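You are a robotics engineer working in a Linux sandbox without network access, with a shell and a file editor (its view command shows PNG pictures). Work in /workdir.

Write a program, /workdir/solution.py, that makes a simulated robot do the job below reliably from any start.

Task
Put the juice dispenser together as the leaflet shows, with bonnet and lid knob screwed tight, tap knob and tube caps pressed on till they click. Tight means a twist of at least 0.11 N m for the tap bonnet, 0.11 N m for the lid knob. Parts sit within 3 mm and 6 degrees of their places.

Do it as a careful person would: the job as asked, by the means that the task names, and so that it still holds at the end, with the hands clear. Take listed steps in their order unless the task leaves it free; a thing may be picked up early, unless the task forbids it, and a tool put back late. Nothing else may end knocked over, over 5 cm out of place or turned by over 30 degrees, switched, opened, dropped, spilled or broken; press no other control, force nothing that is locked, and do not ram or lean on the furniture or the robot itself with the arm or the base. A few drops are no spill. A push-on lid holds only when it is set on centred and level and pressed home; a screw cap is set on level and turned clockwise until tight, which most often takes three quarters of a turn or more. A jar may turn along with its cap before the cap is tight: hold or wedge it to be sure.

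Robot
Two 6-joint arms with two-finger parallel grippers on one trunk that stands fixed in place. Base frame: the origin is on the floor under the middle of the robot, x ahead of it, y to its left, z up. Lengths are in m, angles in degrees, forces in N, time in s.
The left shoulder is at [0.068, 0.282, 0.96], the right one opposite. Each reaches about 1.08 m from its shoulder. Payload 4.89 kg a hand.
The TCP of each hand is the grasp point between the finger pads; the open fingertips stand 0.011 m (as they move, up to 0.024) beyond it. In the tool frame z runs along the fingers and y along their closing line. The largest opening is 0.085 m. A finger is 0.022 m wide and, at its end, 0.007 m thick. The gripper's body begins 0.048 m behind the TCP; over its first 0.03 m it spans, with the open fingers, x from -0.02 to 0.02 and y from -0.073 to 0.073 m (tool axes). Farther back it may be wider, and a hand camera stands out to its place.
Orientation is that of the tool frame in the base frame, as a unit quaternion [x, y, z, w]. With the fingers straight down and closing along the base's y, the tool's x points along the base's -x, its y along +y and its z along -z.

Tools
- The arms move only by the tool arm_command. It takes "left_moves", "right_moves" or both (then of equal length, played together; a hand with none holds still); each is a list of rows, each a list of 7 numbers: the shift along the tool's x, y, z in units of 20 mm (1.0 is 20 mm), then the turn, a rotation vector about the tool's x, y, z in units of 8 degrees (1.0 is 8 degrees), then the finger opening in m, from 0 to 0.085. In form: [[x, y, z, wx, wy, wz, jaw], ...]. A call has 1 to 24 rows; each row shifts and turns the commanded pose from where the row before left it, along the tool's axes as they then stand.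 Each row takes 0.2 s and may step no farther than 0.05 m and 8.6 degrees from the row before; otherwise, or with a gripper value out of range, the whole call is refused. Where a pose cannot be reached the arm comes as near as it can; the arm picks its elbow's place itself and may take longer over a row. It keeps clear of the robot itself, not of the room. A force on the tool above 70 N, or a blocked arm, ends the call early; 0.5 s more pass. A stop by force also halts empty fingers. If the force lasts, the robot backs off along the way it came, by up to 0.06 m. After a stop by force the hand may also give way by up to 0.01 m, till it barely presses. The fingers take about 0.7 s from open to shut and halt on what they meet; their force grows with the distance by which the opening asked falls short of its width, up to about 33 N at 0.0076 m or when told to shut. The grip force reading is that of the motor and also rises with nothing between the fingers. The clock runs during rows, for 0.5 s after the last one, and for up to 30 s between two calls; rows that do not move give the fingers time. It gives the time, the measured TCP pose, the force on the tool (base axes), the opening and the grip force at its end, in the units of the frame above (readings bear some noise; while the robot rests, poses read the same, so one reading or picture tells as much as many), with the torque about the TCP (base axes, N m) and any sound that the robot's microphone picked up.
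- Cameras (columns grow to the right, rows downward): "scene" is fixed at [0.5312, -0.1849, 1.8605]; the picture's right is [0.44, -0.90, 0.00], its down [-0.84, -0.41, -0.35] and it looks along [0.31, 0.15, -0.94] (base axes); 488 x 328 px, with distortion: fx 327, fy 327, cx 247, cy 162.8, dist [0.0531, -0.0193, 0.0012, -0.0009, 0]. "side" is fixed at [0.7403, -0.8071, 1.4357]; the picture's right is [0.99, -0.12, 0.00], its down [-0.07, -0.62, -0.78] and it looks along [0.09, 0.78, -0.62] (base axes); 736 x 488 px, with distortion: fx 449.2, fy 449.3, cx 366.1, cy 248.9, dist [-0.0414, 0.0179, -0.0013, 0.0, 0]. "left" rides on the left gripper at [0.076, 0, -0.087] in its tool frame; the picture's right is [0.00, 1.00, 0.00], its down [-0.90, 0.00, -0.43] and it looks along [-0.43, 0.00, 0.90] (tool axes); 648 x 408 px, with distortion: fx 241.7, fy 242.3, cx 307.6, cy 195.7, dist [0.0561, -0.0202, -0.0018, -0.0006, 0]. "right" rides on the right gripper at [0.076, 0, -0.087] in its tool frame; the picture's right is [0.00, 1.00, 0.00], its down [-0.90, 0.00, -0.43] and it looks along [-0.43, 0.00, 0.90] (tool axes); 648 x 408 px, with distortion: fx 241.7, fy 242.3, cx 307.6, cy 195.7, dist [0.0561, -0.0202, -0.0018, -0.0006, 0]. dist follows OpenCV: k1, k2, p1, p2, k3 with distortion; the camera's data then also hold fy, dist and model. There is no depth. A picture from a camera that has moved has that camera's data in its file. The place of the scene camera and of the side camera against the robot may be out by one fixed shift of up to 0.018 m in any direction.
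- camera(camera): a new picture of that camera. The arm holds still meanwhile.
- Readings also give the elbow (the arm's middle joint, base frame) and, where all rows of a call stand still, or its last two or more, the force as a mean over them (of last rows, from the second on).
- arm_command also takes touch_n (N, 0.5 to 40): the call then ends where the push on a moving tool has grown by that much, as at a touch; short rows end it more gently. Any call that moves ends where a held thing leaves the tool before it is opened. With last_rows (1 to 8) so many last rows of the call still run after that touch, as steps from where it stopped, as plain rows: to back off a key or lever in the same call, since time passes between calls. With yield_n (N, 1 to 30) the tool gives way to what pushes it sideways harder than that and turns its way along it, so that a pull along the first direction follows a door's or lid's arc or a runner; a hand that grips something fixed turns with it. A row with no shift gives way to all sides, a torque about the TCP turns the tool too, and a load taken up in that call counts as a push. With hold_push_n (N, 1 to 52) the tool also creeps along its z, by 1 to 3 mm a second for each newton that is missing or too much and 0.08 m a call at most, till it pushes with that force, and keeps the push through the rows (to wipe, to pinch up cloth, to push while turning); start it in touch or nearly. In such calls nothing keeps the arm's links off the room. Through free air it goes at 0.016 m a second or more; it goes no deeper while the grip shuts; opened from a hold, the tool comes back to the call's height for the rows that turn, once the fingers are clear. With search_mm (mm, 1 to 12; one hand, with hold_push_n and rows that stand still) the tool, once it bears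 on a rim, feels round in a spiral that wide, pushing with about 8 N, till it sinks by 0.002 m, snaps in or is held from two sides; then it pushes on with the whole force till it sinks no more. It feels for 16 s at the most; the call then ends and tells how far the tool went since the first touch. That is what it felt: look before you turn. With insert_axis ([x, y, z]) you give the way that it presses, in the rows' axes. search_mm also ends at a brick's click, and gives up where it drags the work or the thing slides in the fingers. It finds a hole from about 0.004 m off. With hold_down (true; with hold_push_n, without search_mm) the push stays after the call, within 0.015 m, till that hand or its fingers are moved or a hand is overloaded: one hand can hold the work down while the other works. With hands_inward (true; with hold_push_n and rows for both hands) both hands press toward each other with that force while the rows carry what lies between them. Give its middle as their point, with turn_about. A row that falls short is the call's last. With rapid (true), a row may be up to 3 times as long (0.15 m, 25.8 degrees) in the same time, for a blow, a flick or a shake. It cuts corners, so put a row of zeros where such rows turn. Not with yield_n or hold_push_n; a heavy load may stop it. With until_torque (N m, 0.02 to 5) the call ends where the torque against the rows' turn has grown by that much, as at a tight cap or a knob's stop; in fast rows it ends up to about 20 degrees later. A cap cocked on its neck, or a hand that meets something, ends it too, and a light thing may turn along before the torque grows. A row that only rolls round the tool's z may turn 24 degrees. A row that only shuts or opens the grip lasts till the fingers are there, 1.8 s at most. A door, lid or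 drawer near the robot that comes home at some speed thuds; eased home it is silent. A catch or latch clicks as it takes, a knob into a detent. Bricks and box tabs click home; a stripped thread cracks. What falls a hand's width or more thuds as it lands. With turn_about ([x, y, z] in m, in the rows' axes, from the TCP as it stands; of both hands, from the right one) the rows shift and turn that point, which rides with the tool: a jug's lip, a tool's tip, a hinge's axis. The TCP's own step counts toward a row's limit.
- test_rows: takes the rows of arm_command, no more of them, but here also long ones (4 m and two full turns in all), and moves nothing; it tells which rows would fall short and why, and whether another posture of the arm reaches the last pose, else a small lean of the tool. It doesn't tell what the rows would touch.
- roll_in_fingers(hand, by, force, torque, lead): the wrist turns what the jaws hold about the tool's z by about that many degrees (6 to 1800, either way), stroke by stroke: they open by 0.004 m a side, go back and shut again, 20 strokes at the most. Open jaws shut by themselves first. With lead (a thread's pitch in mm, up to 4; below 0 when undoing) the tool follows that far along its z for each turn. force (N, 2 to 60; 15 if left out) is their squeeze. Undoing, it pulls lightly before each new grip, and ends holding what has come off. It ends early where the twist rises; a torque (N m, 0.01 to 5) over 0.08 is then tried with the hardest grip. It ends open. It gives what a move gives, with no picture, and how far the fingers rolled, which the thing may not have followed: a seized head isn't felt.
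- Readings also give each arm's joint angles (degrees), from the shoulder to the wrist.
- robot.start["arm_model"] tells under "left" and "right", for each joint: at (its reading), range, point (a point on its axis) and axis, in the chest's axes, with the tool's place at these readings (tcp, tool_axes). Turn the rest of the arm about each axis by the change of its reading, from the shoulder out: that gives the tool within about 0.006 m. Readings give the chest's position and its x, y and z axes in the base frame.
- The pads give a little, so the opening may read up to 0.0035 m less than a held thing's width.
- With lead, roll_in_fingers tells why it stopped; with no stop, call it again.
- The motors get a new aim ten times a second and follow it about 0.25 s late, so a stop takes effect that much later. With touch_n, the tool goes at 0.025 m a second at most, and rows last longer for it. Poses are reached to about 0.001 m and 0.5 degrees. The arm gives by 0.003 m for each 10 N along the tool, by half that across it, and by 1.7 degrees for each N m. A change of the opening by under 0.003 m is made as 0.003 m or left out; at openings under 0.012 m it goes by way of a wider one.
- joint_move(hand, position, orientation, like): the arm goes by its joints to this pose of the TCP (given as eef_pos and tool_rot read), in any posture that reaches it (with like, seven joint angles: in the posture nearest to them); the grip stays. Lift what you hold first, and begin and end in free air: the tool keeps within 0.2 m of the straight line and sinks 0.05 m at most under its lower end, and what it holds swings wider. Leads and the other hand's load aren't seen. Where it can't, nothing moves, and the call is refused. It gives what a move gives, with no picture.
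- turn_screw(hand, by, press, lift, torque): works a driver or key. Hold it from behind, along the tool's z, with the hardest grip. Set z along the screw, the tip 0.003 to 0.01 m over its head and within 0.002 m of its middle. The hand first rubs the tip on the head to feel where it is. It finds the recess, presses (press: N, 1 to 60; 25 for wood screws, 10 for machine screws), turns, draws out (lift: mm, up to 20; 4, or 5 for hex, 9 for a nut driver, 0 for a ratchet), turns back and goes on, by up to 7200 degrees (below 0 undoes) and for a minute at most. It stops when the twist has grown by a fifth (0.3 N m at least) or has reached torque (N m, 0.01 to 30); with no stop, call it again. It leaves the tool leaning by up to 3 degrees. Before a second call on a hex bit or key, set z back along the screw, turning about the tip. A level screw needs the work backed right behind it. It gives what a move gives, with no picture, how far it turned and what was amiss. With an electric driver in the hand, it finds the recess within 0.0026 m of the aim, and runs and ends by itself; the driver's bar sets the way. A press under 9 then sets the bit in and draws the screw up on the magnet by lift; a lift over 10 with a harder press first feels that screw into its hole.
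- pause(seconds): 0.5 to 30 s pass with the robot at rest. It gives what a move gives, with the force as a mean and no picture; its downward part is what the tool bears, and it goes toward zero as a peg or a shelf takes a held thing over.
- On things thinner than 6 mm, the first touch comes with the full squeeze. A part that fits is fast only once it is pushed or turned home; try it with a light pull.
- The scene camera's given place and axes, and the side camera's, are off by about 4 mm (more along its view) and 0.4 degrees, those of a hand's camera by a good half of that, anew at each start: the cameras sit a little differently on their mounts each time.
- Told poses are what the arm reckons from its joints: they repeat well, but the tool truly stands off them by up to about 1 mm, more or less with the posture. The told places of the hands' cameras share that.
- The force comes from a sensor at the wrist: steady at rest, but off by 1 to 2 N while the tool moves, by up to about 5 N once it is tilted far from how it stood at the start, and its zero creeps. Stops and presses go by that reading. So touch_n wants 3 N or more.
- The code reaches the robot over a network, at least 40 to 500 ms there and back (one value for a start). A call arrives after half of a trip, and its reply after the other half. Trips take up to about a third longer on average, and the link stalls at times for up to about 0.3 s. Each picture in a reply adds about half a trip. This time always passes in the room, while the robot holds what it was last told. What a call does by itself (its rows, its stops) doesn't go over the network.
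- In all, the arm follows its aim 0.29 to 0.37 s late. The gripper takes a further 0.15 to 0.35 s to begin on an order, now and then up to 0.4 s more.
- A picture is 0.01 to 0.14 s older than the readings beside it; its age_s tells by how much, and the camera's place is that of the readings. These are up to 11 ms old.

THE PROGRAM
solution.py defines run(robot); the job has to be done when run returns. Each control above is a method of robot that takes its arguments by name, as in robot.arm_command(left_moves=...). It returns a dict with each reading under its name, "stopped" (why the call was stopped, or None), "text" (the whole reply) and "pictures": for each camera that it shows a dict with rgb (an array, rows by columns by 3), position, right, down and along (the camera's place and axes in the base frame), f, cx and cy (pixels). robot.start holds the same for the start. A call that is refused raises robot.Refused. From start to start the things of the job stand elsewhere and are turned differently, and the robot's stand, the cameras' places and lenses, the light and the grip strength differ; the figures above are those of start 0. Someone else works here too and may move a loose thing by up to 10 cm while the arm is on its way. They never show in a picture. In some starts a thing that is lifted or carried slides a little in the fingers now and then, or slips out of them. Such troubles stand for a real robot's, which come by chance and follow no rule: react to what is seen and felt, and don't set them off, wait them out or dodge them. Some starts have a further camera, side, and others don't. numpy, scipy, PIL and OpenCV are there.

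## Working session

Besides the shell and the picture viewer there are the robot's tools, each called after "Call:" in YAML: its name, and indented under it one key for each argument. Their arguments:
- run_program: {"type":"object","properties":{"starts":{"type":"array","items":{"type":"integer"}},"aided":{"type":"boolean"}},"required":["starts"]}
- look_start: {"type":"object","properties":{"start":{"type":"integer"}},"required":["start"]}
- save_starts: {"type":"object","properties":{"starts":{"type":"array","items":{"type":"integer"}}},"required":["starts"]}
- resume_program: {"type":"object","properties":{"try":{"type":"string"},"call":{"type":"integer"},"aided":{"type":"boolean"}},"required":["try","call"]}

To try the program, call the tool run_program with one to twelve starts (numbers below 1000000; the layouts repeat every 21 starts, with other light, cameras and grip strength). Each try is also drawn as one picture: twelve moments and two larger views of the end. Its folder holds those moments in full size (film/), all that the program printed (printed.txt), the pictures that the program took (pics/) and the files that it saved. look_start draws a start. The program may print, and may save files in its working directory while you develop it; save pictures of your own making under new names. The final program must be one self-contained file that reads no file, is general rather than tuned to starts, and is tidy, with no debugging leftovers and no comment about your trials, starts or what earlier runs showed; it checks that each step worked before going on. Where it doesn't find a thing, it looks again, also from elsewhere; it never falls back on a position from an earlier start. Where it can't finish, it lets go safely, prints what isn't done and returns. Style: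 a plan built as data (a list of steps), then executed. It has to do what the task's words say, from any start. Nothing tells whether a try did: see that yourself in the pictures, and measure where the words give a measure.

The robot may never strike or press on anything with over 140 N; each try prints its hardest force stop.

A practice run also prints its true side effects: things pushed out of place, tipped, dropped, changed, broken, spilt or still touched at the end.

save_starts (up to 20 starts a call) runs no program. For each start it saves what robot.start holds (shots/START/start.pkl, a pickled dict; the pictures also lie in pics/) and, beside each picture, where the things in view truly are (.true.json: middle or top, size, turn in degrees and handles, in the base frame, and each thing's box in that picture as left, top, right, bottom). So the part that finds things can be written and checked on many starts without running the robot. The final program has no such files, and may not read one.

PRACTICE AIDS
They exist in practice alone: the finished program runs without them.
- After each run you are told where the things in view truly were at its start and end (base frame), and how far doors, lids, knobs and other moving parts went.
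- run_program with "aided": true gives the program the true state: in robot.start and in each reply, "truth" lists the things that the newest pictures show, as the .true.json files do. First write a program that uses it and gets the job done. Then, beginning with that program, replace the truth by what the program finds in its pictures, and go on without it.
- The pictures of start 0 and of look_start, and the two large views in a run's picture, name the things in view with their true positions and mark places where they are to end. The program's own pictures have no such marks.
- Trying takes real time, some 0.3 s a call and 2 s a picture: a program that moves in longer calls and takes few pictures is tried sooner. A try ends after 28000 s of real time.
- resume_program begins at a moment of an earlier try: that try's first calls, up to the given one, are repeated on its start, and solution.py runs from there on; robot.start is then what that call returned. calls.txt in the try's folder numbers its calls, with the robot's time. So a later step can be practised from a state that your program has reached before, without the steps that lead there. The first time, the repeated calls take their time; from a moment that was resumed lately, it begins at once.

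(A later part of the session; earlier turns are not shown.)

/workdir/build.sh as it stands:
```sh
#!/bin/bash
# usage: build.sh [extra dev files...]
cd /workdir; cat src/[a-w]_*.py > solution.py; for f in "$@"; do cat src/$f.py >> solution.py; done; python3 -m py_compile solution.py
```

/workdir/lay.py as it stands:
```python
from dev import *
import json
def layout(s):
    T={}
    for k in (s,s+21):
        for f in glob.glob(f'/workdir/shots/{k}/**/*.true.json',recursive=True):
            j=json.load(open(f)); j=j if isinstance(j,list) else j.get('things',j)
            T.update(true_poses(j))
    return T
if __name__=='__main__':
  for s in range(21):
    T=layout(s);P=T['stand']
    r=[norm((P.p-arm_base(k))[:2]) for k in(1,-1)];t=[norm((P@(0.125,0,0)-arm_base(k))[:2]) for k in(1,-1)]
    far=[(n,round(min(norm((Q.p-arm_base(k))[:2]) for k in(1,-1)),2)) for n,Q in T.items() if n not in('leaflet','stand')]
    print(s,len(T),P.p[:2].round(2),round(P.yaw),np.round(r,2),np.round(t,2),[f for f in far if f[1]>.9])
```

```bash
cd /workdir && cat src/h_job.py; cat src/x_dev.py src/z_log.py src/y_drop.py; cat lg.sh
```

```text
# ---------------------------------------------------------------- the job

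# Rounds of shifts and twists at which a part is tried if it does not enter.
PECKS = [[(max(k - 1, 0) ** 0.5 * spread * MM * heading(137.5 * k + 500 * spread), wrap(11.5 * k, 30)) for k in range(10)]
         for spread in (0.42, 0.55, 0.48, 0.8)]
SNUG, TIGHT = 0.15, 0.28
HARDEST_PRESS = 50.0
ATTEMPTS = 10


class Job:
    def __init__(self, robot):
        self.robot = robot
        self.room = Room(None)
        self.arms = [Arm(robot, name, self.room) for name in ("left", "right")]
        self.arms[0].other, self.arms[1].other = self.arms[::-1]
        self.planner = Planner(self.room, self.arms)
        self.eyes = Eyes(robot, self.room, self.arms, self.planner)
        self.todo = list(PLAN)

    # ---- handling

    def take(self, arm, name, grasp):
        """Looks at a part from just above and grips it. Tells how it lies in the hand."""
        things, width = self.room.things, grasp.grip.width
        above = standoff(name, things[name])
        arm.set_jaw(grasp.grip.opening)
        arm.travel((things[name] @ grasp.pose).raised(above))
        for _ in range(3):
            if self.eyes.locate(arm.look(), name) < 0.003:
                break
            arm.line((things[name] @ grasp.pose).raised(above))
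        else:
            raise Trouble(f"the {name} does not stay in one place")
        tool = things[name] @ grasp.pose
        arm.line(tool.raised(above - 0.015))
        if arm.feel(tool, 5) and arm.pose.p[2] - tool.p[2] > 0.003:
            raise Trouble(f"the fingers met something at the {name}")
        in_hand = arm.pose.inv() @ things[name]
        arm.set_jaw(0.0)
        if not max(width - 4, 1) < arm.width / MM < width + 3:
            arm.set_jaw(grasp.grip.opening)
            raise Trouble(f"the fingers did not get hold of the {name}")
        return in_hand.shifted((0, -(in_hand @ grasp.pose.p)[1], 0))

    def pick(self, name, carry):
        """Takes and lifts a part, and makes sure that it sits well in the fingers."""
        arm = carry.arm
        arm.in_hand = self.take(arm, name, carry.take) @ carry.take.pose @ carry.put.pose.inv()
        arm.load, arm.source = name, arm.pose @ arm.in_hand
        arm.clicked = arm.other.clicked = False
        grasped = arm.aim
        try:
            if arm.feel(grasped.raised(0.025), 10):
                raise Trouble(f"the {name} does not come free")
            slide, tilt = self.eyes.spot_load(arm, arm.look())
            if slide > 0.004 or tilt > 5:
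                raise Trouble(f"the {name} slid in the fingers")
        except Trouble:
            if arm.load:
                arm.feel(grasped, 4, 0.003)
                self.let_go(arm, name)
                self.room.things[name] = arm.source
            raise
        self.eyes.watch()

    def let_go(self, arm, name):
        arm.load = None
        arm.set_jaw(min(max(arm.width + 0.016, 0.022), OPEN))
        arm.rise(standoff(name, self.room.things[name]))

    def put_down(self, arm, goal):
        """Sets the load on the table."""
        name, tool = arm.load, goal @ arm.in_hand.inv()
        arm.travel(tool.raised(0.03))
        if not arm.feel(tool.raised(0.003), 4):
            arm.feel(tool.raised(-0.006), 3, 0.0015)
        self.let_go(arm, name)
        self.room.things[name] = goal

    def make_room(self, name, stand_poses=()):
        """Moves away what keeps the hands from a part, leaving as much room before it as the stand would take."""
        place = self.room.things[name].p
        before = upright(*place[:2], TABLE_Z, bearing(arm_base(np.sign(place[1])) - place))
        for other in self.planner.blockers(name) or ():
            self.set_aside(other, [*stand_poses, before])

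    def set_aside(self, name, stand_poses=()):
        """Stands a part upright at a free place, by way of its side if it lies on its head."""
        self.make_room(name, stand_poses)
        for _ in range(4):
            tumbled = self.room.things[name].tilt > TUMBLED
            carry = self.planner.carry_aside(name, stand_poses)
            self.pick(name, carry)
            self.put_down(carry.arm, carry.goal)
            if tumbled:
                find = self.eyes.inspect(name, carry.goal)
                if find.merit < FOUND:
                    raise Trouble(f"the {name} did not stay where it was put")
                self.room.things[name] = find.pose
            if self.room.things[name].tilt < TUMBLED:
                return
        raise Trouble(f"the {name} does not stand upright")

    def hold_down(self, arm, name, touch):
        """Bears on a part with shut fingertips at `touch`, a pose in its frame, till the hand moves again."""
        arm.set_jaw(0.0)
        arm.travel((self.room.things[name] @ touch).raised(0.025))
        self.eyes.locate(arm.look(), name)
        tool = self.room.things[name] @ touch
        arm.line(tool.raised(0.01))
        if not arm.feel(tool.raised(-0.006), 4):
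            raise Trouble(f"the fingertips did not meet the {name}")
        arm.station = arm.pose
        arm.send([STILL] * 10, hold_push_n=22, hold_down=True, insert_axis=(-UP @ arm.aim.R).tolist())

    def insert(self, arm, pecks):
        """Lowers the load into its seat, gently trying these pecks while it meets the rim. Tells whether it is in."""
        name, seat, home = arm.load, SEATS[arm.load], self.planner.seat(arm.load)
        tool = home @ arm.in_hand.inv()
        aims = [tool.turned(twist if is_round(name) else twist / 16, home.p).shifted(shift) for shift, twist in pecks]
        gaps = arm.ball_gaps(aims, arm.width + 0.016, (name,)).min(1)
        if arm.ball_gaps([tool], arm.width, (name,)).min() < -0.002:
            raise Trouble(f"the {name} sits too crooked in the fingers")
        arm.line(tool.raised(arm.aim.p[2] - tool.p[2]))
        if arm.feel(tool.raised((seat.entry + 4) * MM), 5):
            raise Trouble(f"the {name} met something above its seat")
        for aim in compress(aims, gaps > min(gaps[0] - 0.002, 0.001)):
            arm.line(aim.raised((seat.entry + 2) * MM))
            idle = arm.force[2]
            if not arm.feel(aim.raised((seat.entry - 3) * MM), 3, 0.001) and arm.force[2] - idle < 1.5:
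                arm.feel(aim.raised((seat.loose - 2.5) * MM), 3, 0.002)
                if (arm.pose.p - tool.p)[2] < min(seat.loose + 5, (seat.entry + seat.loose) / 2) * MM:
                    return True
            arm.line(aim.raised((seat.entry + 2) * MM))
        arm.line(tool.raised(seat.hover * MM))
        return False

    # ---- the steps

    def position(self, step):
        """Slides the stand, if need be, to where both arms can work on it."""
        for _ in range(4):
            way, movers = self.planner.site(self.todo)
            for name in movers:
                self.set_aside(name, way)
            if len(way) == 1:
                return
            carry = self.planner.slide(way[0], way[-1])
            arm = carry.arm
            self.take(arm, step.part, carry.take)
            arm.line(arm.aim.raised(0.003))
            blocked = arm.feel(arm.aim.shifted((way[-1].p - self.room.things[step.part].p) * (1, 1, 0)), 25)
            arm.line(arm.aim.raised(-0.002))
            self.let_go(arm, step.part)
            self.room.move(step.part, way[-1].shifted((arm.pose.p - way[-1] @ carry.take.pose.p) * (1, 1, 0)))
            if blocked:
                raise Trouble("the stand does not slide")
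            self.eyes.spot(arm.look(), step.part, 2 * np.array(LOOSE))
            self.eyes.stand_back()
        raise Trouble("the stand does not come to its place")

    def place(self, step):
        name, seat = step.part, SEATS[step.part]
        if self.eyes.seated(name):
            return
        if self.room.things[name].tilt > TUMBLED:
            self.set_aside(name)
        self.make_room(name)
        for _ in range(4):
            carry = self.planner.next_carry(name)
            if norm(carry.goal.p - self.planner.seat(name).p) < 0.001:
                break
            self.pick(name, carry)
            self.put_down(carry.arm, carry.goal)
        else:
            raise Trouble(f"the {name} cannot be brought to its seat")
        arm, hover = carry.arm, (carry.goal @ carry.put.pose).raised(seat.hover * MM)
        if seat.blind:
            arm.set_jaw(carry.put.grip.opening)
            arm.travel(hover)
            self.eyes.locate(arm.look(), seat.host)
        self.pick(name, carry)
        arm.travel(hover)
        for pecks in PECKS:
            view = arm.look()
            self.eyes.spot_load(arm, view)
            if not seat.blind:
                self.eyes.locate(view, seat.host)
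            if self.insert(arm, pecks):
                break
        else:
            raise Trouble(f"the {name} does not enter its seat")
        self.let_go(arm, name)
        self.eyes.check_seat(arm, name)

    def screw(self, step):
        name, grip = step.part, GRIPS[step.part][0]
        stroke = self.planner.stroke(name)
        if not stroke:
            raise Trouble(f"no hand can turn the {name}")
        arm, start, angle = stroke
        arm.set_jaw(grip.opening)
        arm.travel(start.turned(-angle / 2).raised(0.05))
        start = start.shifted((self.eyes.check_seat(arm, name) - start.p) * (1, 1, 0))
        arm.line(start.raised(0.04))
        if arm.feel(start, 5):
            raise Trouble(f"the fingers met something at the {name}")
        snug = tight = False
        for _ in range(int(2000 / angle)):
            arm.line(start)
            idle = arm.torque[2]
            arm.set_jaw(0.0)
            if abs(arm.width / MM - grip.width) > 4:
                raise Trouble(f"the fingers did not get hold of the {name}")
            if snug:
                for _ in range(int(min(angle, 36) / 2)):
                    arm.send([(0, 0, 0, 0, 0, 2 / 8), STILL], hold_push_n=step.push)
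                    tight = arm.torque[2] - idle > TIGHT
                    if tight:
                        break
                snug = False
            else:
                count = int(np.ceil(angle / 8))
                rows = [STILL] * 3 + [(0, 0, 0, 0, 0, angle / count / 8)] * count
                snug = bool(arm.send(rows, hold_push_n=step.push, until_torque=SNUG))
            arm.send([(0, 0, -0.015 * step.push, 0, 0, 0)])
            arm.set_jaw(grip.opening)
            if tight:
                break
        arm.rise(0.045)
        if not tight:
            raise Trouble(f"the {name} does not get tight")
        self.room.move(name, self.planner.seat(name))
        self.eyes.check_seat(arm, name, screwed=True)

    def press(self, step):
        name = step.part
        if any(arm.clicked for arm in self.arms):
            return
        way = self.planner.pressing(step)
        if not way:
            raise Trouble(f"no hand can press the {name}")
        arm, tool, touch = way
        if step.steady:
            self.hold_down(arm.other, step.steady, touch)
        arm.set_jaw(0.0)
        arm.travel(tool.raised(0.035))
        tool = tool.shifted((self.eyes.check_seat(arm, name) - tool.p) * (1, 1, 0))
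        arm.line(tool.raised(0.01))
        idle = arm.force[2]
        if not arm.feel(tool.raised(-0.008), 4):
            raise Trouble(f"the fingertips did not meet the {name}")
        for _ in range(16):
            if arm.clicked or arm.force[2] - idle > HARDEST_PRESS:
                break
            arm.send([(0, 0, 0.1, 0, 0, 0)])
        arm.send([(0, 0, -1, 0, 0, 0)])
        arm.line(tool.raised(0.035))
        if not arm.clicked:
            raise Trouble(f"the {name} did not click")
        self.eyes.check_seat(arm, name)
        if step.steady:
            self.clear_hands()

    def centre(self, step):
        """Takes out the play that the tank has in the stand's notch, by narrowing the fingers round a part of the tap."""
        name, width, things = step.part, GRIPS[step.part][0].width * MM, self.room.things
        for allowed in (1.3, 1.8, 2.5):
            if abs((things["stand"].inv() @ self.planner.seat("plunger").p)[1]) < allowed * MM:
                return
            arm, grasp = self.planner.centring(name)
            arm.set_jaw(width + 0.028)
            arm.travel((things["stand"] @ grasp).raised(0.06))
            self.eyes.locate(arm.look(), "tank")
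            arm.line((things["stand"] @ grasp).raised(0.03))
            if arm.feel(things["stand"] @ grasp, 4):
                raise Trouble(f"the fingers met something at the {name}")
            for slack in (14, 7, 0.5, 28):
                arm.set_jaw(width + slack * MM)
            arm.rise(0.06)
            self.eyes.locate(arm.look(), "tank")
        raise Trouble("the tap does not come to the middle of its notch")

    # ---- seeing it through

    def unload(self, arm):
        """Sets the load back where it was taken from or, if that was tried, at a free place."""
        name, source, arm.source = arm.load, arm.source, None
        places = [source] if source and heights(name, source)[0] < TABLE_Z + 0.003 else []
        ways = [rest.turned(yaw) for rest in rests(name) for yaw in range(0, 360, 360 if turnable(name, rest) else 45)]
        for place in chain(places, chain.from_iterable(self.planner.free_places(name, ways))):
            tool = place @ arm.in_hand.inv()
            if (tool.R[2, 2] < -0.45 and arm.reaches([tool], 0)[0] and
                    arm.ball_gaps([tool], arm.width + 0.016, (name,)).min() > -0.001 and arm.route(tool.raised(0.03))):
                return self.put_down(arm, place)
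        raise Trouble(f"there is no free place for the {name}")

    def clear_hands(self):
        """Sets down what is held and takes both hands away from the work."""
        for arm in sorted(self.arms, key=lambda arm: (not arm.load, arm.station is not arm.home)):
            if arm.station is not arm.home:
                arm.station = arm.home
                arm.send([(*(0.3 * UP @ arm.aim.R), 0, 0, 0)])
            if arm.load:
                self.unload(arm)
            elif arm.jaw == 0 and arm.width > 0.001:
                arm.set_jaw(min(max(arm.width + 0.016, 0.022), OPEN))
                arm.rise(0.04)
            arm.park()

    def do(self, step, attempt):
        """One attempt at a step. After any trouble it begins with a fresh look at everything."""
        self.planner.whim = 4.0 * max(attempt - 1, 0)
        if not self.room.known or step.part in self.room.upset:
            if self.room.table:
                self.clear_hands()
            self.room.upset.update([step.part] if attempt > 1 else [])
            self.eyes.survey(step.part)
            if step is not PLAN[0] and "tank" not in self.room.hosts and not self.eyes.seated("tank"):
                self.position(PLAN[0])
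        if step.action in ("screw", "press") and step.part not in self.room.hosts:
            self.place(step)
        getattr(self, step.action)(step)

    def persist(self, what, attempts, action):
        """Repeats an action till it works. Tells whether it did."""
        for attempt in range(attempts):
            try:
                action(attempt)
                return True
            except (Trouble, self.robot.Refused) as trouble:
                print(f"Trying to {what}: {trouble}")
                self.room.known = False
        return False

    def work(self):
        while self.todo and self.persist(self.todo[0], ATTEMPTS, lambda attempt: self.do(self.todo[0], attempt)):
            self.todo.pop(0)
        if not self.persist("take the hands away", 3, lambda attempt: self.clear_hands()):
            for arm in self.arms:
                if arm.load:
                    arm.load = None
                    arm.feel(arm.aim.raised(TABLE_Z - arm.aim.p[2]), 4)
                    arm.set_jaw(min(arm.width + 0.02, OPEN))
                    arm.feel(arm.aim.raised(0.1), 8)


def run(robot):
    job = Job(robot)
    job.work()
    print("Not done: " + ", ".join(map(str, job.todo)) if job.todo else "The dispenser is put together.")
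import pickle
np.set_printoptions(precision=4, suppress=True, linewidth=200)
TRUE_NAMES = {"juice dispenser stand": "stand", "drip pan": "pan", "drip grate": "grate", "juice tank": "tank", "tap plunger": "plunger",
    "ice tube": "ice tube", "fruit infuser": "infuser", "tank lid": "lid", "tap bonnet": "bonnet", "tap knob": "tap knob",
    "ice tube cap": "ice cap", "fruit infuser cap": "infuser cap", "lid knob": "lid knob", "juice dispenser leaflet": "leaflet"}
def true_poses(truth):
    out = {}
    for t in truth:
        n = TRUE_NAMES.get(t["name"])
        if n is None: continue
        yaw = t["yaw"] - 90
        P = upright(*t["centre"][:2], t["foot_top_z"][0], yaw)
        if n == "stand": P = P @ Pose((-0.0435, 0, 0))
        if n == "tank": P = P @ Pose((-0.0325, 0, 0))
        if n == "leaflet":
            P = upright(*t["centre"][:2], 0.75, t["yaw"] + 90) @ Pose((-0.085, 0, 0), rot((0, -56, 0)))
        P.true_tilt = t["tilt"]
        out[n] = P
    return out
import time, builtins, traceback
_T = {}; _RAW = {}; _LOG = open("log.txt", "w"); _SNAP = []; _N = [0, 0, 0.0]
def _log(*a): print("[%d p%d %.0f]" % tuple(_N), *a, file=_LOG, flush=True)
def _upd(o):
    for t in o.get("truth", []): _RAW[TRUE_NAMES.get(t["name"])] = t
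    _T.update(true_poses(o.get("truth", [])))
def _err(n, P):
    if n not in _T: return "at %s tilt %.1f" % (P.p.round(4), P.tilt)
    t = _RAW[n]; c = P @ ({"stand": .0435, "tank": .0325}.get(n, 0), 0, {"lid knob": .0145}.get(n, middle(n)[2]))
    return "err %s%s tilt %.1f/%s" % (((c - t["centre"]) / MM).round(1), "" if is_round(n) else " yaw %.1f" % wrap(P.yaw - _T[n].yaw, 180), P.tilt, t["tilt"])
_HOOK = []
class _Bot:
    def __init__(s, r): s.r = r; s.start = r.start; s.Refused = r.Refused; _upd(r.start)
    def __getattr__(s, k):
        def f(**kw):
            if _N[2] > _LIMIT: raise RuntimeError("too long")
            for h in _HOOK: kw = h(s.r, k, kw)
            t0 = time.time(); o = getattr(s.r, k)(**kw); _upd(o); _N[0] += 1; _N[1] += k == "camera"; _N[2] = o.get("clock", _N[2]); _TM[k == "camera"] += time.time() - t0
            if k == "camera":
                p = dict(o["pictures"][kw["camera"]]); p["rgb"] = cv2.imencode(".jpg", p["rgb"], [cv2.IMWRITE_JPEG_QUALITY, 99, cv2.IMWRITE_JPEG_SAMPLING_FACTOR, cv2.IMWRITE_JPEG_SAMPLING_FACTOR_444])[1]
                a = {a.name: a for a in _JOB[0].arms}.get(kw["camera"]); R = _JOB[0].room
                _SNAP.append(dict(cam=kw["camera"], pic=p, truth=list(_RAW.values()), tool=a and (a.pose.p, a.pose.R), width=a and a.width, tag=str(_JOB[0].todo[0]),
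                    things={n: (P.p, P.R) for n, P in R.things.items()}, hosts=dict(R.hosts), table=R.table and (R.table.p, R.table.R), load=a and a.load, mount=a and a.mount and (a.mount.p, a.mount.R),
                    arms=[(b.pose.p, b.pose.R) for b in _JOB[0].arms], by=[f.name for f in traceback.extract_stack()[-7:-1]]))
            for l in o["text"].split("\n"):
                if l.startswith("heard") or "short" in l and not l.startswith("truth"): _log("    TEXT", l[:200])
            if o.get("stopped") and "as much as was asked" not in o["stopped"] and "torque grew" not in o["stopped"]: _log("    STOP", o["stopped"][:80])
            return o
        return f
_JOB = []; _TM = [0, 0]; _LIMIT = 3000
def _wrap(cls, name, say):
    f = getattr(cls, name)
    def g(s, *a, **k):
        try: r = f(s, *a, **k)
        except Trouble as e:
            if not getattr(e, "seen", 0):
                e.seen = 1; n = _JOB[0].todo and _JOB[0].todo[0].part; t = n and _RAW.get(n)
                _log("TROUBLE in", name, e, "support %.2f" % _SUP[0], t and (t["centre"], t["tilt"]))
            raise
        m = say(s, r, *a)
        if m: _log(m)
        return r
    setattr(cls, name, g)
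_SUP = [0]; _fo = refit
def refit(*a):
    r = _fo(*a); _SUP[0] = r[1]; return r
def _rel(n):
    if n not in _T or n not in SEATS: return ""
    h = SEATS[n].host; Q = _T[h].inv() @ _T[n]
    return "true off %s yaw %.0f tilt %s" % ((Q.p / MM - SEATS[n].at).round(1), 0 if is_round(n) else wrap(Q.yaw, 180), _RAW[n]["tilt"])
_PECK = []; _LIKE = []
_wrap(Job, "__init__", lambda s, r, *a: _JOB.append(s))
_wrap(Eyes, "spot", lambda s, r, v, n, *a: "    spot %s %.2f moved %.1f %s" % (n, _SUP[0], r / MM, _err(n, s.room.things[n])))
_wrap(Eyes, "spot_load", lambda s, r, a, v: "    load %s %.2f slide %.1f turn %.1f %s" % (a.load, _SUP[0], r[0] / MM, r[1], _err(a.load, s.room.things[a.load])))
_wrap(Job, "pick", lambda s, r, n, c: "  picked %s %s lean %.0f cost %.0f goal %s %.0f" % (n, c.arm.name, c.put.lean, c.cost, c.goal.p.round(3), c.goal.tilt))
_wrap(Eyes, "survey", lambda s, r, *a: "SURVEY " + "; ".join("%s %s" % (n, _err(n, P)) for n, P in s.room.things.items() if n != "leaflet" and n in _T and norm(P.p - _T[n].p) > .003))
_wrap(Chart, "standing", lambda s, r, n: "    standing %s %.2f %s" % (n, r.merit, _err(n, r.pose)) if r.merit < 0.58 or s.known else None)
_wrap(Chart, "lying", lambda s, r, n, *a: "    lying %s: %s" % (n, " | ".join("m%.2f e%.0f %s" % (f.merit, f.evidence, _err(n, f.pose)) for f in r[:3])))
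_wrap(Eyes, "inspect", lambda s, r, n, g: "  INSPECT %s at %s: m%.2f e%.0f %s" % (n, g.p.round(3), r.merit, r.evidence, _err(n, r.pose)))
_wrap(View, "likeness", lambda s, r, *a: r is not None and _LIKE.append((a[1].mean(0).round(2).tobytes(), r)))
def _like(s):
    d = {}
    for k, r in _LIKE: d[k] = max(d.get(k, -1), r)
    del _LIKE[:]; names = {(P @ hull(n)).mean(0).round(2).tobytes(): n for n, P in s.room.things.items()}
    return "    watch %s%d %s" % ("" if s.room.known else "UNKNOWN ", len(d), ["%s %.2f" % (names.get(k), r) for k, r in sorted(d.items(), key=lambda x: x[1])[:2]])
_wrap(Eyes, "watch", lambda s, r: _like(s))
_wrap(Arm, "feel", lambda s, r, g, f, *a: _PECK.append("%.1f%s" % ((s.pose.p - g.p)[2] / MM, "!" * r)) if f == 3 and a[0] != .0015 else None)
_wrap(Job, "insert", lambda s, r, a, o: "  PECKS %s %s %d %s" % (a.load, r, len(_PECK) - r, " ".join(_PECK.pop(0) for _ in list(_PECK))))
_seated = Eyes.seated
def _seated2(s, n, *a):
    P, H = s.room.things[n], s.planner.seat(n); r = _seated(s, n, *a)
    if norm(P.p - H.p) < .05: _log("    seat", n, r, ((H.inv() @ P).p / MM).round(1), "tilt %.1f proud %.1f" % (P.tilt, (heights(n, P)[1] - heights(n, H)[1]) / MM))
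    return r
Eyes.seated = _seated2
for _a in ("clear_hands", "take", "put_down", "set_aside", "do"): _wrap(Job, _a, lambda *a: None)
_wrap(Planner, "site", lambda s, r, st: "  site %s %s" % ((r[0][-1].p - r[0][0].p).round(2), r[1]))
_wrap(Arm, "send", lambda s, r, rows: "      f %s tq %.2f z %.4f %s" % (s.force.round(1), s.torque[2], s.pose.p[2], r and r[:20]) if s.jaw == 0 and _JOB[0].todo and not s.load and (norm(s.force) > 2.5 or r) else None)
for _a in ("position", "place", "screw", "press", "centre"): _wrap(Job, _a, lambda s, r, st: "DONE %s %s" % (st, _rel(st.part)))
_persist = Job.persist
def _skipping(s, st, attempts, action):
    if not _T or isinstance(st, str): return _persist(s, st, attempts, action)
    if _persist(s, st, 4, action): return True
    _log("SKIPPED", st, _RAW[st.part])
    if st.part in ("stand", "tank"): return False
    if st.action == "place":
        gone = [st.part] + [n for n in SEATS if SEATS[n].host == st.part]
        s.todo[1:] = [x for x in s.todo if x.part not in gone]; (SMALL_PARTS if st.part in SMALL_PARTS else BIG_PARTS).remove(st.part); s.room.things[st.part] = _T[st.part]
    return True
Job.persist = _skipping
_run = run
def run(robot):
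    t = time.time()
    try: _run(_Bot(robot))
    except Exception: _log("CRASH", traceback.format_exc())
    for n in SEATS:
        if _T: _log("END", n, _rel(n))
    _log("FINISHED", len(_JOB[0].todo), "left; real %.0f s" % (time.time() - t), np.round(_TM))
    pickle.dump(_SNAP, open("snap.pkl", "wb"))
# practice only: open the fingers during some carries to rehearse the recovery
_LIMIT = 5500; _DROPS = {}
def _dropper(r, k, kw):
    if not _JOB or k != "arm_command": return kw
    if not _DROPS:
        rng = np.random.default_rng(int(abs(_JOB[0].arms[0].first.p[0]) * 1e6) + int(r.start["pictures"]["scene"]["f"] * 10))
        _DROPS.update({n: int(rng.integers(1, 14)) for n in rng.choice([n for n in SEATS if n != "tank"], 3, replace=False)}, x=0)
    for a in _JOB[0].arms:
        rows = kw.get(a.name + "_moves")
        if rows and a.load in _DROPS and len(rows) > 7 and "touch_n" not in kw:
            j = min(_DROPS.pop(a.load), int(len(rows) * 0.55)); _log("FORCED", a.load, j, len(rows))
            w = a.width + 0.012
            kw[a.name + "_moves"] = rows[:j] + [[*x[:6], w] for x in rows[j:j + 2]] + [[0] * 6 + [w]] * 3 + [[0] * 7] * 3
    return kw
_HOOK.append(_dropper)
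#!/bin/bash
for s in "$@"; do echo "== $s"; grep -E "FORCED|TROUBLE|SKIPPED|CRASH|INSPECT|SURVEY .+|PECKS .* (False|[0-9][0-9] )" runs/$s/log.txt | cut -c1-${W:-210}; done
```

```bash
cd /workdir && ./build.sh && cat mock.py && cat t11.py && cat dev.py
```

```text
from lay import *
import multiprocessing as mp, traceback
TB=pickle.load(open('v/tables.pkl','rb'))
class Refused(Exception): pass
class Bot:
    Refused=Refused
    def __init__(s,k): s.start=pickle.load(open(f'shots/{k}/start.pkl','rb'))
def send(s,rows,**o):
    for r in rows:
        assert norm(np.array(r[:3]))*.02<=.05 and norm(np.array(r[3:]))*8<=8.6,r
        s.aim=s.aim@Pose(0.02*np.array(r[:3]),rot(8*np.array(r[3:])))
        if posture(s.side,[s.aim])[0][0]<-0.001: OUT.append('SHORT')
        TIME[0]+=max(.2,norm(np.array(r[:3]))*.8*('touch_n' in o))
    assert len(rows)<=24;TIME[0]+=.8
    s.pose=s.aim;s.stopped='t' if 'until_torque' in o else None;s.torque=np.array([0,0,1.0*('hold_push_n' in o)])
    if rows[0]==(0,0,0.1,0,0,0): s.clicked=True
    if s.load: s.room.things[s.load]=s.pose@s.in_hand
    s.width=s.jaw or (CUR[0]*MM if s is CUR[1] else 0)
    return s.stopped
def feel(s,goal,force,step=.005):
    s.follow(between(s.aim,goal.raised(.006) if step==.0015 else goal,step,8),touch_n=1);return force==4 and not s.load and not s.jaw
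Arm.send=send;Arm.feel=feel;Arm.look=Arm.picture=lambda s:None
Eyes.spot=Eyes.locate=Eyes.watch=lambda *a:0
Eyes.spot_load=lambda *a:(0,0)
def check_seat(s,a,n,screwed=False): s.room.things[n]=s.planner.seat(n);s.seated(n);return s.room.things[n].p
Eyes.check_seat=check_seat
def inspect(s,n,g): OUT.append('v%d'%len(s.close_views(n)));return Find(g,1,1)
Eyes.inspect=inspect
CUR=[0,None];OUT=[];TIME=[0]
t0=Job.take;s0=Job.screw;p0=Job.pick;si=Planner.site;pr=Planner.pressing
def take(s,a,n,g): CUR[:]=g.grip.width,a;return t0(s,a,n,g)
def screw(s,st): k=s.planner.stroke(st.part);CUR[:]=GRIPS[st.part][0].width,k[0];OUT.append('scr%d'%k[2]);return s0(s,st)
def pick(s,n,c): OUT.append('%s%s:%s%.0f/%d%s'%('' if c.goal.p[2]>.745 and c.goal.tilt<1 else '*',n[:1]+n[-3:],c.arm.name[0].upper(),c.cost,c.put.lean,'[%.0f>%.0f]'%(s.room.things[n].tilt,c.goal.tilt) if s.room.things[n].tilt>1 else ''));return p0(s,n,c)
def site(s,st): w,m=si(s,st);OUT.append('site%s%s'%((w[-1].p-w[0].p)[:2].round(2),m)) if len(w)>1 or m else 0;return w,m
Job.take=take;Job.screw=screw;Job.pick=pick;Planner.site=site
if os.environ.get('WHY'):
    for nm in('holds','stroke','pressing'):
        def w(s,*a,f=getattr(Planner,nm),nm=nm):
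            r=f(s,*a)
            if not r: OUT.append('no-%s(%s@%s)'%(nm,a[0],s.room.things['stand'].p[:2].round(2)))
            return r
        setattr(Planner,nm,w)
tr0=Arm.travel
def travel(s,goal):
    try: tr0(s,goal)
    except Trouble:
        pickle.dump(dict(things={n:(p.p,p.R) for n,p in s.room.things.items()},table=(s.room.table.p,s.room.table.R),arm=s.name,arms=[(a.aim.p,a.aim.R) for a in (s,s.other)],goal=(goal.p,goal.R),jaw=s.jaw,width=s.width,load=s.load,in_hand=s.load and (s.in_hand.p,s.in_hand.R)),open('v/noway%d.pkl'%(time.time()%10000),'wb'));raise
Arm.travel=travel
def setup(k):
    job=Job(Bot(k%21));T=layout(k%21);tb=Pose(*TB[k%21])
    T.setdefault('leaflet',Pose(*pickle.load(open('v/leaflets.pkl','rb'))[k%21]))
    job.room.table=tb;job.room.things=T;job.room.known=True
    rng=np.random.default_rng(k)
    if k>=21:
        G=upright(*tb.p)@upright(*rng.uniform(-.03,.03,2),0,rng.uniform(-5,5))@upright(*tb.p).inv();job.room.table=G@tb
        for n in T: T[n]=G@T[n]
    for n in BIG_PARTS+SMALL_PARTS:
        if n not in T: T[n]=T['stand'];T[n]=next(chain.from_iterable(job.planner.free_places(n,[Pose()])))
        for _ in range(20*(k>=21)):
            P=T[n].shifted((*rng.uniform(-.06,.06,2),0)).turned(rng.uniform(-1,1)*(25 if n=='stand' else 180));b=balls_round(n,P)
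            if job.room.clearance(b,('table',n)).min()>.025 and job.room.holds(b[:,:3],.02): T[n]=P;break
    return job,rng
def tumble(job,n,rng):
    R=job.room
    for _ in range(50*(len(rests(n))>1)):
        at=R.things[n].p+rng.uniform(0,1)*(R.things['stand'].p-R.things[n].p)+(*rng.normal(0,.04,2),0)
        P=upright(*at,rng.uniform(0,360))@rests(n)[rng.integers(1,len(rests(n)))];b=balls_round(n,P)
        if R.clearance(b,('table',n)).min()>.0 and R.holds(b[:,:3],.01): R.things[n]=P;break
def one(k):
    del OUT[:];TIME[0]=0;t=time.time();job,rng=setup(k)
    try:
        while job.todo:
            st=job.todo[0]
            if st.action=='place' and rng.random()<float(os.environ.get('TUMBLE',0)): tumble(job,st.part,rng)
            try: job.planner.centring(st.part) if st.action=='centre' else job.do(st,0)
            except Trouble as e:
                P=job.room.things[st.part]
                OUT.append('\n   FAIL %s: %s (reach %s tilt %.0f gap %.0f)'%(st,e,[round(norm((P.p-arm_base(s))[:2]),2).item() for s in (1,-1)],P.tilt,job.room.clearance(balls_round(st.part,P),('table',st.part)).min()/MM))
                if st.action!='place': break
                for a in job.arms: a.load=None;a.aim=a.pose=a.home
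                check_seat(job.eyes,0,st.part)
            job.todo.pop(0)
        job.clear_hands()
    except Exception: OUT.append(traceback.format_exc())
    return '%d %.0fs/%.0f '%(k,time.time()-t,TIME[0])+' '.join(o for o in OUT if not os.environ.get('BRIEF') or o[0] in '\nTS*v' or o[:4]=='site')
if __name__=='__main__':
  cv2.setNumThreads(1)
  with mp.Pool(2) as p:
    for o in p.imap(one,eval(sys.argv[1])): print(o,flush=True)
# first survey on old pictures
from dev import *
import multiprocessing as mp
def one(run):
    L=snaps(run)[1:];S=[]
    for e in L[1:]:
        if 'sweep' not in e['by']: break
        S.append(e)
    S=S[:12];RAW={TRUE_NAMES.get(t['name']):t for t in S[-1]['truth']};T=true_poses(RAW.values());e=L[len(S)+1]
    room=Room(Pose(*e['table']));room.things['leaflet']=e['things']['leaflet'];t0=time.time()
    C=Chart([view(e,e['m']) for e in S],room,room.table,TABLE_HALF+.03,{});o=[]
    for n in BIG_PARTS+SMALL_PARTS:
        f=C.standing(n);room.move(n,f.pose);d=norm(f.pose.p-T[n].p)/MM
        o.append('%.2f'%f.merit+(' %s!%.0f'%(n,d) if d>3 else ''))
    return '%s %.0fs '%(run,time.time()-t0)+' '.join(o)
if __name__=='__main__':
  cv2.setNumThreads(1)
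  with mp.Pool(2) as p:
    for o in p.imap(one,[os.path.basename(d) for d in sorted(glob.glob('runs/'+sys.argv[1]))]): print(o,flush=True)
import glob,pickle,time,sys,os
from PIL import Image, ImageDraw
for f in sorted(glob.glob('/workdir/src/[a-w]_*.py'))+['/workdir/src/x_dev.py']:
    exec(compile(open(f).read(),f,'exec'))
def dataset(path):
    log=pickle.load(open(path,'rb'))
    for e in log: e['pic']['rgb']=cv2.imdecode(e['pic']['rgb'],1)
    return log
DATA=sorted(glob.glob('/workdir/runs/*/data.pkl'))
def overlay(items,out,cols=6,size=264,gamma=.75,pad=8):
    """items: (view, pixels, label)"""
    M=Image.new('RGB',(cols*size,size*((len(items)+cols-1)//cols)))
    for k,(v,uv,label) in enumerate(items):
        lo=np.maximum(uv.min(0),0);hi=np.minimum(uv.max(0),v.rgb.shape[1::-1]);c=(lo+hi)/2;r=(hi-lo).max()/2+pad
        s=size/2/r;A=np.array([[-s,0,size/2+s*c[0]],[0,-s,size/2+s*c[1]]])
        im=cv2.warpAffine((255*(np.clip(v.rgb,0,255)/255)**gamma).astype(np.uint8),A,(size,size),flags=cv2.INTER_CUBIC)
        for u in uv@A[:,:2].T+A[:,2]: cv2.circle(im,(int(u[0]*8),int(u[1]*8)),5,(255,0,255),-1,cv2.LINE_AA,3)
        cv2.putText(im,label,(3,12),0,.4,(0,0,255));M.paste(Image.fromarray(im),((k%cols)*size,(k//cols)*size))
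    M.save(out)

def mnt(m): return Pose(m[:3]*MM,rot(m[3:]))
def view(e,m=None):
    return View(e['pic'],e['tool'] and Pose(*e['tool']),e['width'],Pose() if m is None else m if isinstance(m,Pose) else mnt(m))
def snaps(run):
    L=dataset(glob.glob(f'/workdir/runs/{run}*/snap.pkl')[-1] if not os.path.exists(f'/workdir/runs/{run}/snap.pkl') else f'/workdir/runs/{run}/snap.pkl')
    for e in L:
        e['things']={n:Pose(*p) for n,p in e['things'].items()}
        m=[x['mount'] for x in L if x['cam']==e['cam'] and x['mount']];e['m']=Pose(*m[0]) if m else None
    return [None]+L
```

```bash
cd /workdir && OMP_NUM_THREADS=1 timeout 570 python3 mock.py "range(21)"
```

```text
0 59s/777 site[-0.08  0.17]['tank', 'bonnet', 'tap knob'] *tank:L0/0 *bnet:R0/0 *tnob:R0/0 ppan:R5/0 gate:R5/0 tank:L1/0 pger:R2/0 bnet:R5/0 scr87 tnob:R1/0 iube:L14/20 iser:L7/0 icap:L6/0 icap:L6/0 *llid:R10/0 llid:L4/10 *lnob:R7/0 lnob:L1/0 scr120
1 16s/644 ppan:R6/0 gate:R6/0 tank:R0/0 pger:R4/0 bnet:R5/0 scr42 tnob:R1/0 iube:R9/10 iser:R7/0 *icap:L15/10 icap:R6/0 *icap:L12/0 icap:R6/0 llid:R0/0 lnob:R0/0 scr120
2 24s/699 site[-0.06 -0.05]['pan'] *ppan:R0/0 ppan:R5/0 gate:R5/0 tank:L0/0 pger:L2/0 bnet:L5/0 scr87 tnob:L1/0 iube:L7/0 iser:L7/0 icap:L6/0 icap:L6/0 *llid:R6/0 llid:L0/0 *lnob:R6/0 lnob:L0/0 scr120
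3 26s/660 site[-0.04 -0.02][] ppan:R5/0 gate:R5/0 tank:L0/0 pger:L2/0 bnet:L5/0 scr87 tnob:L1/0 iube:L7/0 iser:L13/20 icap:L6/0 icap:L6/0 *llid:R11/0 llid:L5/10 *lnob:R6/0 lnob:L0/0 scr120
4 37s/795 site[-0.2   0.12]['pan', 'tank', 'bonnet'] *ppan:R0/0 *tank:L0/0 *bnet:R0/0 *ppan:R12/0 ppan:L6/0 gate:R11/-10 tank:L0/0 pger:L2/0 *bnet:R12/0 bnet:L6/0 scr42 tnob:L1/0 iube:L7/0 iser:L7/0 icap:L6/0 icap:L6/0 llid:R4/10 lnob:R5/10 scr120
5 25s/693 site[-0.03 -0.02]['plunger'] *pger:L0/0 ppan:L5/0 gate:R5/0 tank:L0/0 pger:L2/0 bnet:L5/0 scr87 tnob:L1/0 iube:L7/0 iser:L7/0 icap:L6/0 icap:L6/0 *llid:R7/0 llid:L1/0 *lnob:R6/0 lnob:L0/0 scr120
6 40s/785 site[-0.04 -0.03]['pan', 'lid'] *ppan:R0/0 *llid:R0/0 ppan:R5/0 gate:R5/0 tank:L0/0 *pger:L18/40 pger:L2/0 bnet:L5/0 scr84 tnob:L1/0 *iube:R25/40 iube:R8/10 *iser:L13/0 iser:R7/0 *icap:L12/0 icap:R6/0 icap:R10/-10 llid:R0/0 lnob:R0/0 scr120
7 32s/726 site[-0.07  0.  ]['tap knob'] *tnob:R0/0 ppan:R5/0 gate:R5/0 tank:L0/0 pger:L2/0 bnet:R5/0 scr84 tnob:L1/0 *iube:L15/0 iube:R8/10 *iser:L18/20 iser:R7/0 icap:R7/0 *icap:L12/0 icap:R6/0 llid:R0/0 lnob:R0/0 scr120
8 22s/675 site[-0.09 -0.09]['pan', 'plunger'] *ppan:L0/0 *pger:L0/0 ppan:L5/0 gate:L5/0 tank:L1/0 pger:L2/0 bnet:L5/0 scr87 tnob:L1/0 iube:L7/0 iser:L7/0 icap:L6/0 icap:L6/0 llid:R12/20 *lnob:R9/10 lnob:L0/0 scr120
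9 34s/873 site[-0.07 -0.05]['pan', 'grate', 'lid'] *ppan:R0/0 *gate:R0/0 *llid:R0/0 ppan:R5/0 gate:R5/0 tank:L0/0 pger:L2/0 bnet:L5/0 scr87 *tnob:L20/40 tnob:L1/0 *iube:L19/20 iube:R8/10 *iser:L13/0 iser:R7/0 *icap:L16/0 icap:R10/10 *icap:L13/0 icap:R6/0 llid:R0/0 lnob:R0/0 scr120
10 26s/684 site[-0.08 -0.04]['pan'] *ppan:R1/0 ppan:R5/0 gate:R5/0 tank:L0/0 pger:L2/0 bnet:L5/0 scr87 tnob:L1/0 *iube:L14/0 iube:R8/10 *iser:L18/20 iser:R7/0 icap:R6/0 icap:R6/0 llid:R0/0 lnob:R0/0 scr120
11 31s/663 site[-0.05  0.01]['tap knob'] *tnob:R0/0 ppan:R5/0 gate:L5/0 tank:L0/0 *pger:L16/30 pger:R2/0 bnet:L5/0 scr87 tnob:L1/0 iube:L9/10 iser:L7/0 icap:L6/0 icap:L6/0 llid:R4/10 lnob:R5/10 scr120
12 21s/622 site[-0.1  -0.01]['ice cap'] *icap:R0/0 ppan:R5/0 gate:R5/0 tank:L0/0 pger:L2/0 bnet:L5/0 scr87 tnob:L1/0 iube:L9/10 iser:L7/10 icap:L6/0 icap:L6/0 llid:L5/10 lnob:R12/20 scr120
13 31s/740 site[-0.08  0.07]['infuser', 'tap knob'] *iser:L0/0 *tnob:L1/0 ppan:L6/0 gate:L10/-10 tank:L0/0 *pger:R8/0 pger:L2/0 bnet:L5/0 scr48 *tnob:R9/0 tnob:L3/0 iube:L7/0 iser:L7/0 icap:L6/0 icap:L6/0 llid:R0/0 lnob:R0/0 scr120
14 34s/756 site[-0.1  0.1]['tank', 'bonnet', 'tap knob'] *tank:L0/0 *bnet:R3/10 *tnob:L0/0 ppan:L6/0 gate:R7/0 tank:L1/0 pger:L6/-10 *bnet:R11/0 bnet:L5/0 scr39 tnob:L1/0 iube:L14/20 iser:L7/0 icap:L6/0 icap:L6/0 llid:R4/10 lnob:R5/10 scr120
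15 52s/749 site[-0.05  0.12]['infuser cap'] *icap:R0/0 ppan:R5/0 gate:R5/0 tank:L11/20 pger:R2/0 bnet:L5/0 scr87 tnob:L4/0 *iube:L26/50 iube:L7/0 iser:L7/0 icap:L6/0 icap:R11/10 *llid:R7/0 llid:L1/0 *lnob:R6/0 lnob:L0/0 scr120
16 25s/658 site[-0.1   0.04][] ppan:R6/0 gate:R5/0 *tank:L16/20 tank:L5/10 pger:R2/0 bnet:L5/0 scr87 tnob:R1/0 *iube:L13/0 iube:R7/0 iser:R8/10 icap:R10/10 icap:R11/10 llid:R0/0 lnob:R0/0 scr120
17 23s/713 ppan:R6/0 gate:R5/0 tank:R1/0 *pger:L18/40 pger:L2/0 bnet:L5/0 scr87 tnob:R1/0 iube:R7/0 *iser:L16/10 iser:R7/0 *icap:L16/0 icap:R10/10 *icap:L12/0 icap:R6/0 llid:R0/0 lnob:R8/10 scr120
18 35s/749 site[-0.06 -0.04]['pan'] *ppan:R1/0 ppan:R5/0 gate:R5/0 tank:L0/0 pger:L2/0 bnet:L5/0 scr87 tnob:L4/0 *iube:L24/40 iube:R7/0 *iser:L13/0 iser:R7/0 icap:L10/10 *icap:L12/0 icap:R6/0 llid:R0/0 lnob:R0/0 scr120
19 32s/708 site[-0.06  0.  ]['lid knob'] *lnob:R0/0 ppan:L5/0 gate:R5/0 tank:L0/0 pger:L2/0 bnet:L5/0 scr87 tnob:L1/0 iube:R7/0 *iser:L13/0 iser:R7/0 icap:L10/10 *icap:L12/0 icap:R6/0 llid:R0/0 lnob:R9/10 scr120
20 23s/778 site[-0.09 -0.01]['plunger', 'bonnet'] *pger:L0/0 *bnet:R0/0 ppan:R5/0 gate:R5/0 *tank:L8/0 tank:L1/0 pger:R2/0 bnet:R5/0 scr87 tnob:L1/0 *iube:L14/0 iube:R8/10 *iser:L13/0 iser:R7/0 *icap:L12/0 icap:R6/0 icap:R10/-10 llid:R0/0 lnob:R0/0 scr120
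```

```bash
cd /workdir && OMP_NUM_THREADS=1 timeout 570 python3 t11.py "030_*"; ls runs
```

```text
030_start118 13s 0.63 0.69 0.76 0.69 0.72 0.71 0.77 0.88 0.80 0.67 0.86 0.83 0.79
030_start119 13s 0.72 0.72 0.65 0.76 0.77 0.71 0.72 0.84 0.83 0.77 0.83 0.83 0.73
030_start120 12s 0.75 0.78 0.78 0.80 0.76 0.77 0.74 0.87 0.85 0.74 0.84 0.86 0.80
030_start121 12s 0.72 0.64 0.68 0.74 0.64 0.63 grate!5 0.68 0.83 0.79 0.70 0.69 0.73 0.72
030_start122 13s 0.68 0.63 0.83 0.63 0.82 0.82 0.65 0.78 0.76 0.57 0.80 0.74 0.72
030_start123 12s 0.67 0.75 0.76 0.64 0.70 0.72 0.74 0.88 0.86 0.75 0.79 0.77 0.70
030_start130 12s 0.67 0.78 0.68 0.79 0.62 0.50 0.75 0.91 0.81 0.85 0.76 0.79 0.68
030_start132 13s 0.71 0.78 0.71 0.84 0.78 0.71 0.78 0.87 0.82 0.83 0.79 0.82 0.73
003_start0
005_start0
006_start0
007_start4
008_start4
009_start42
009_start43
009_start44
009_start45
009_start47
009_start48
009_start49
009_start50
009_start51
009_start52
010_start2
011_start2
012_start2
013_start2
014_start2
015_start2
016_start2
017_start2
018_start2
019_start2
020_start2
021_start2
022_start23
023_start23
024_start66
024_start67
025_start63
025_start64
025_start65
025_start68
025_start69
025_start70
025_start71
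025_start72
025_start76
025_start78
025_start79
025_start80
026_start84
026_start85
026_start86
026_start87
026_start89
026_start90
026_start92
026_start94
027_start100
027_start101
027_start102
027_start103
027_start104
027_start105
027_start106
027_start95
027_start96
027_start97
027_start98
027_start99
028_start107
028_start108
028_start117
029_start109
029_start110
029_start111
029_start112
029_start113
029_start114
029_start115
029_start116
030_start118
030_start119
030_start120
030_start121
030_start122
030_start123
030_start130
030_start132
031_start0
```

```bash
cd /workdir && ./build.sh x_dev z_log && du -sh runs && df -h /workdir | tail -1
```

```text
4.6G	runs
/dev/vda        252G  6.3G   75G   8% /
```

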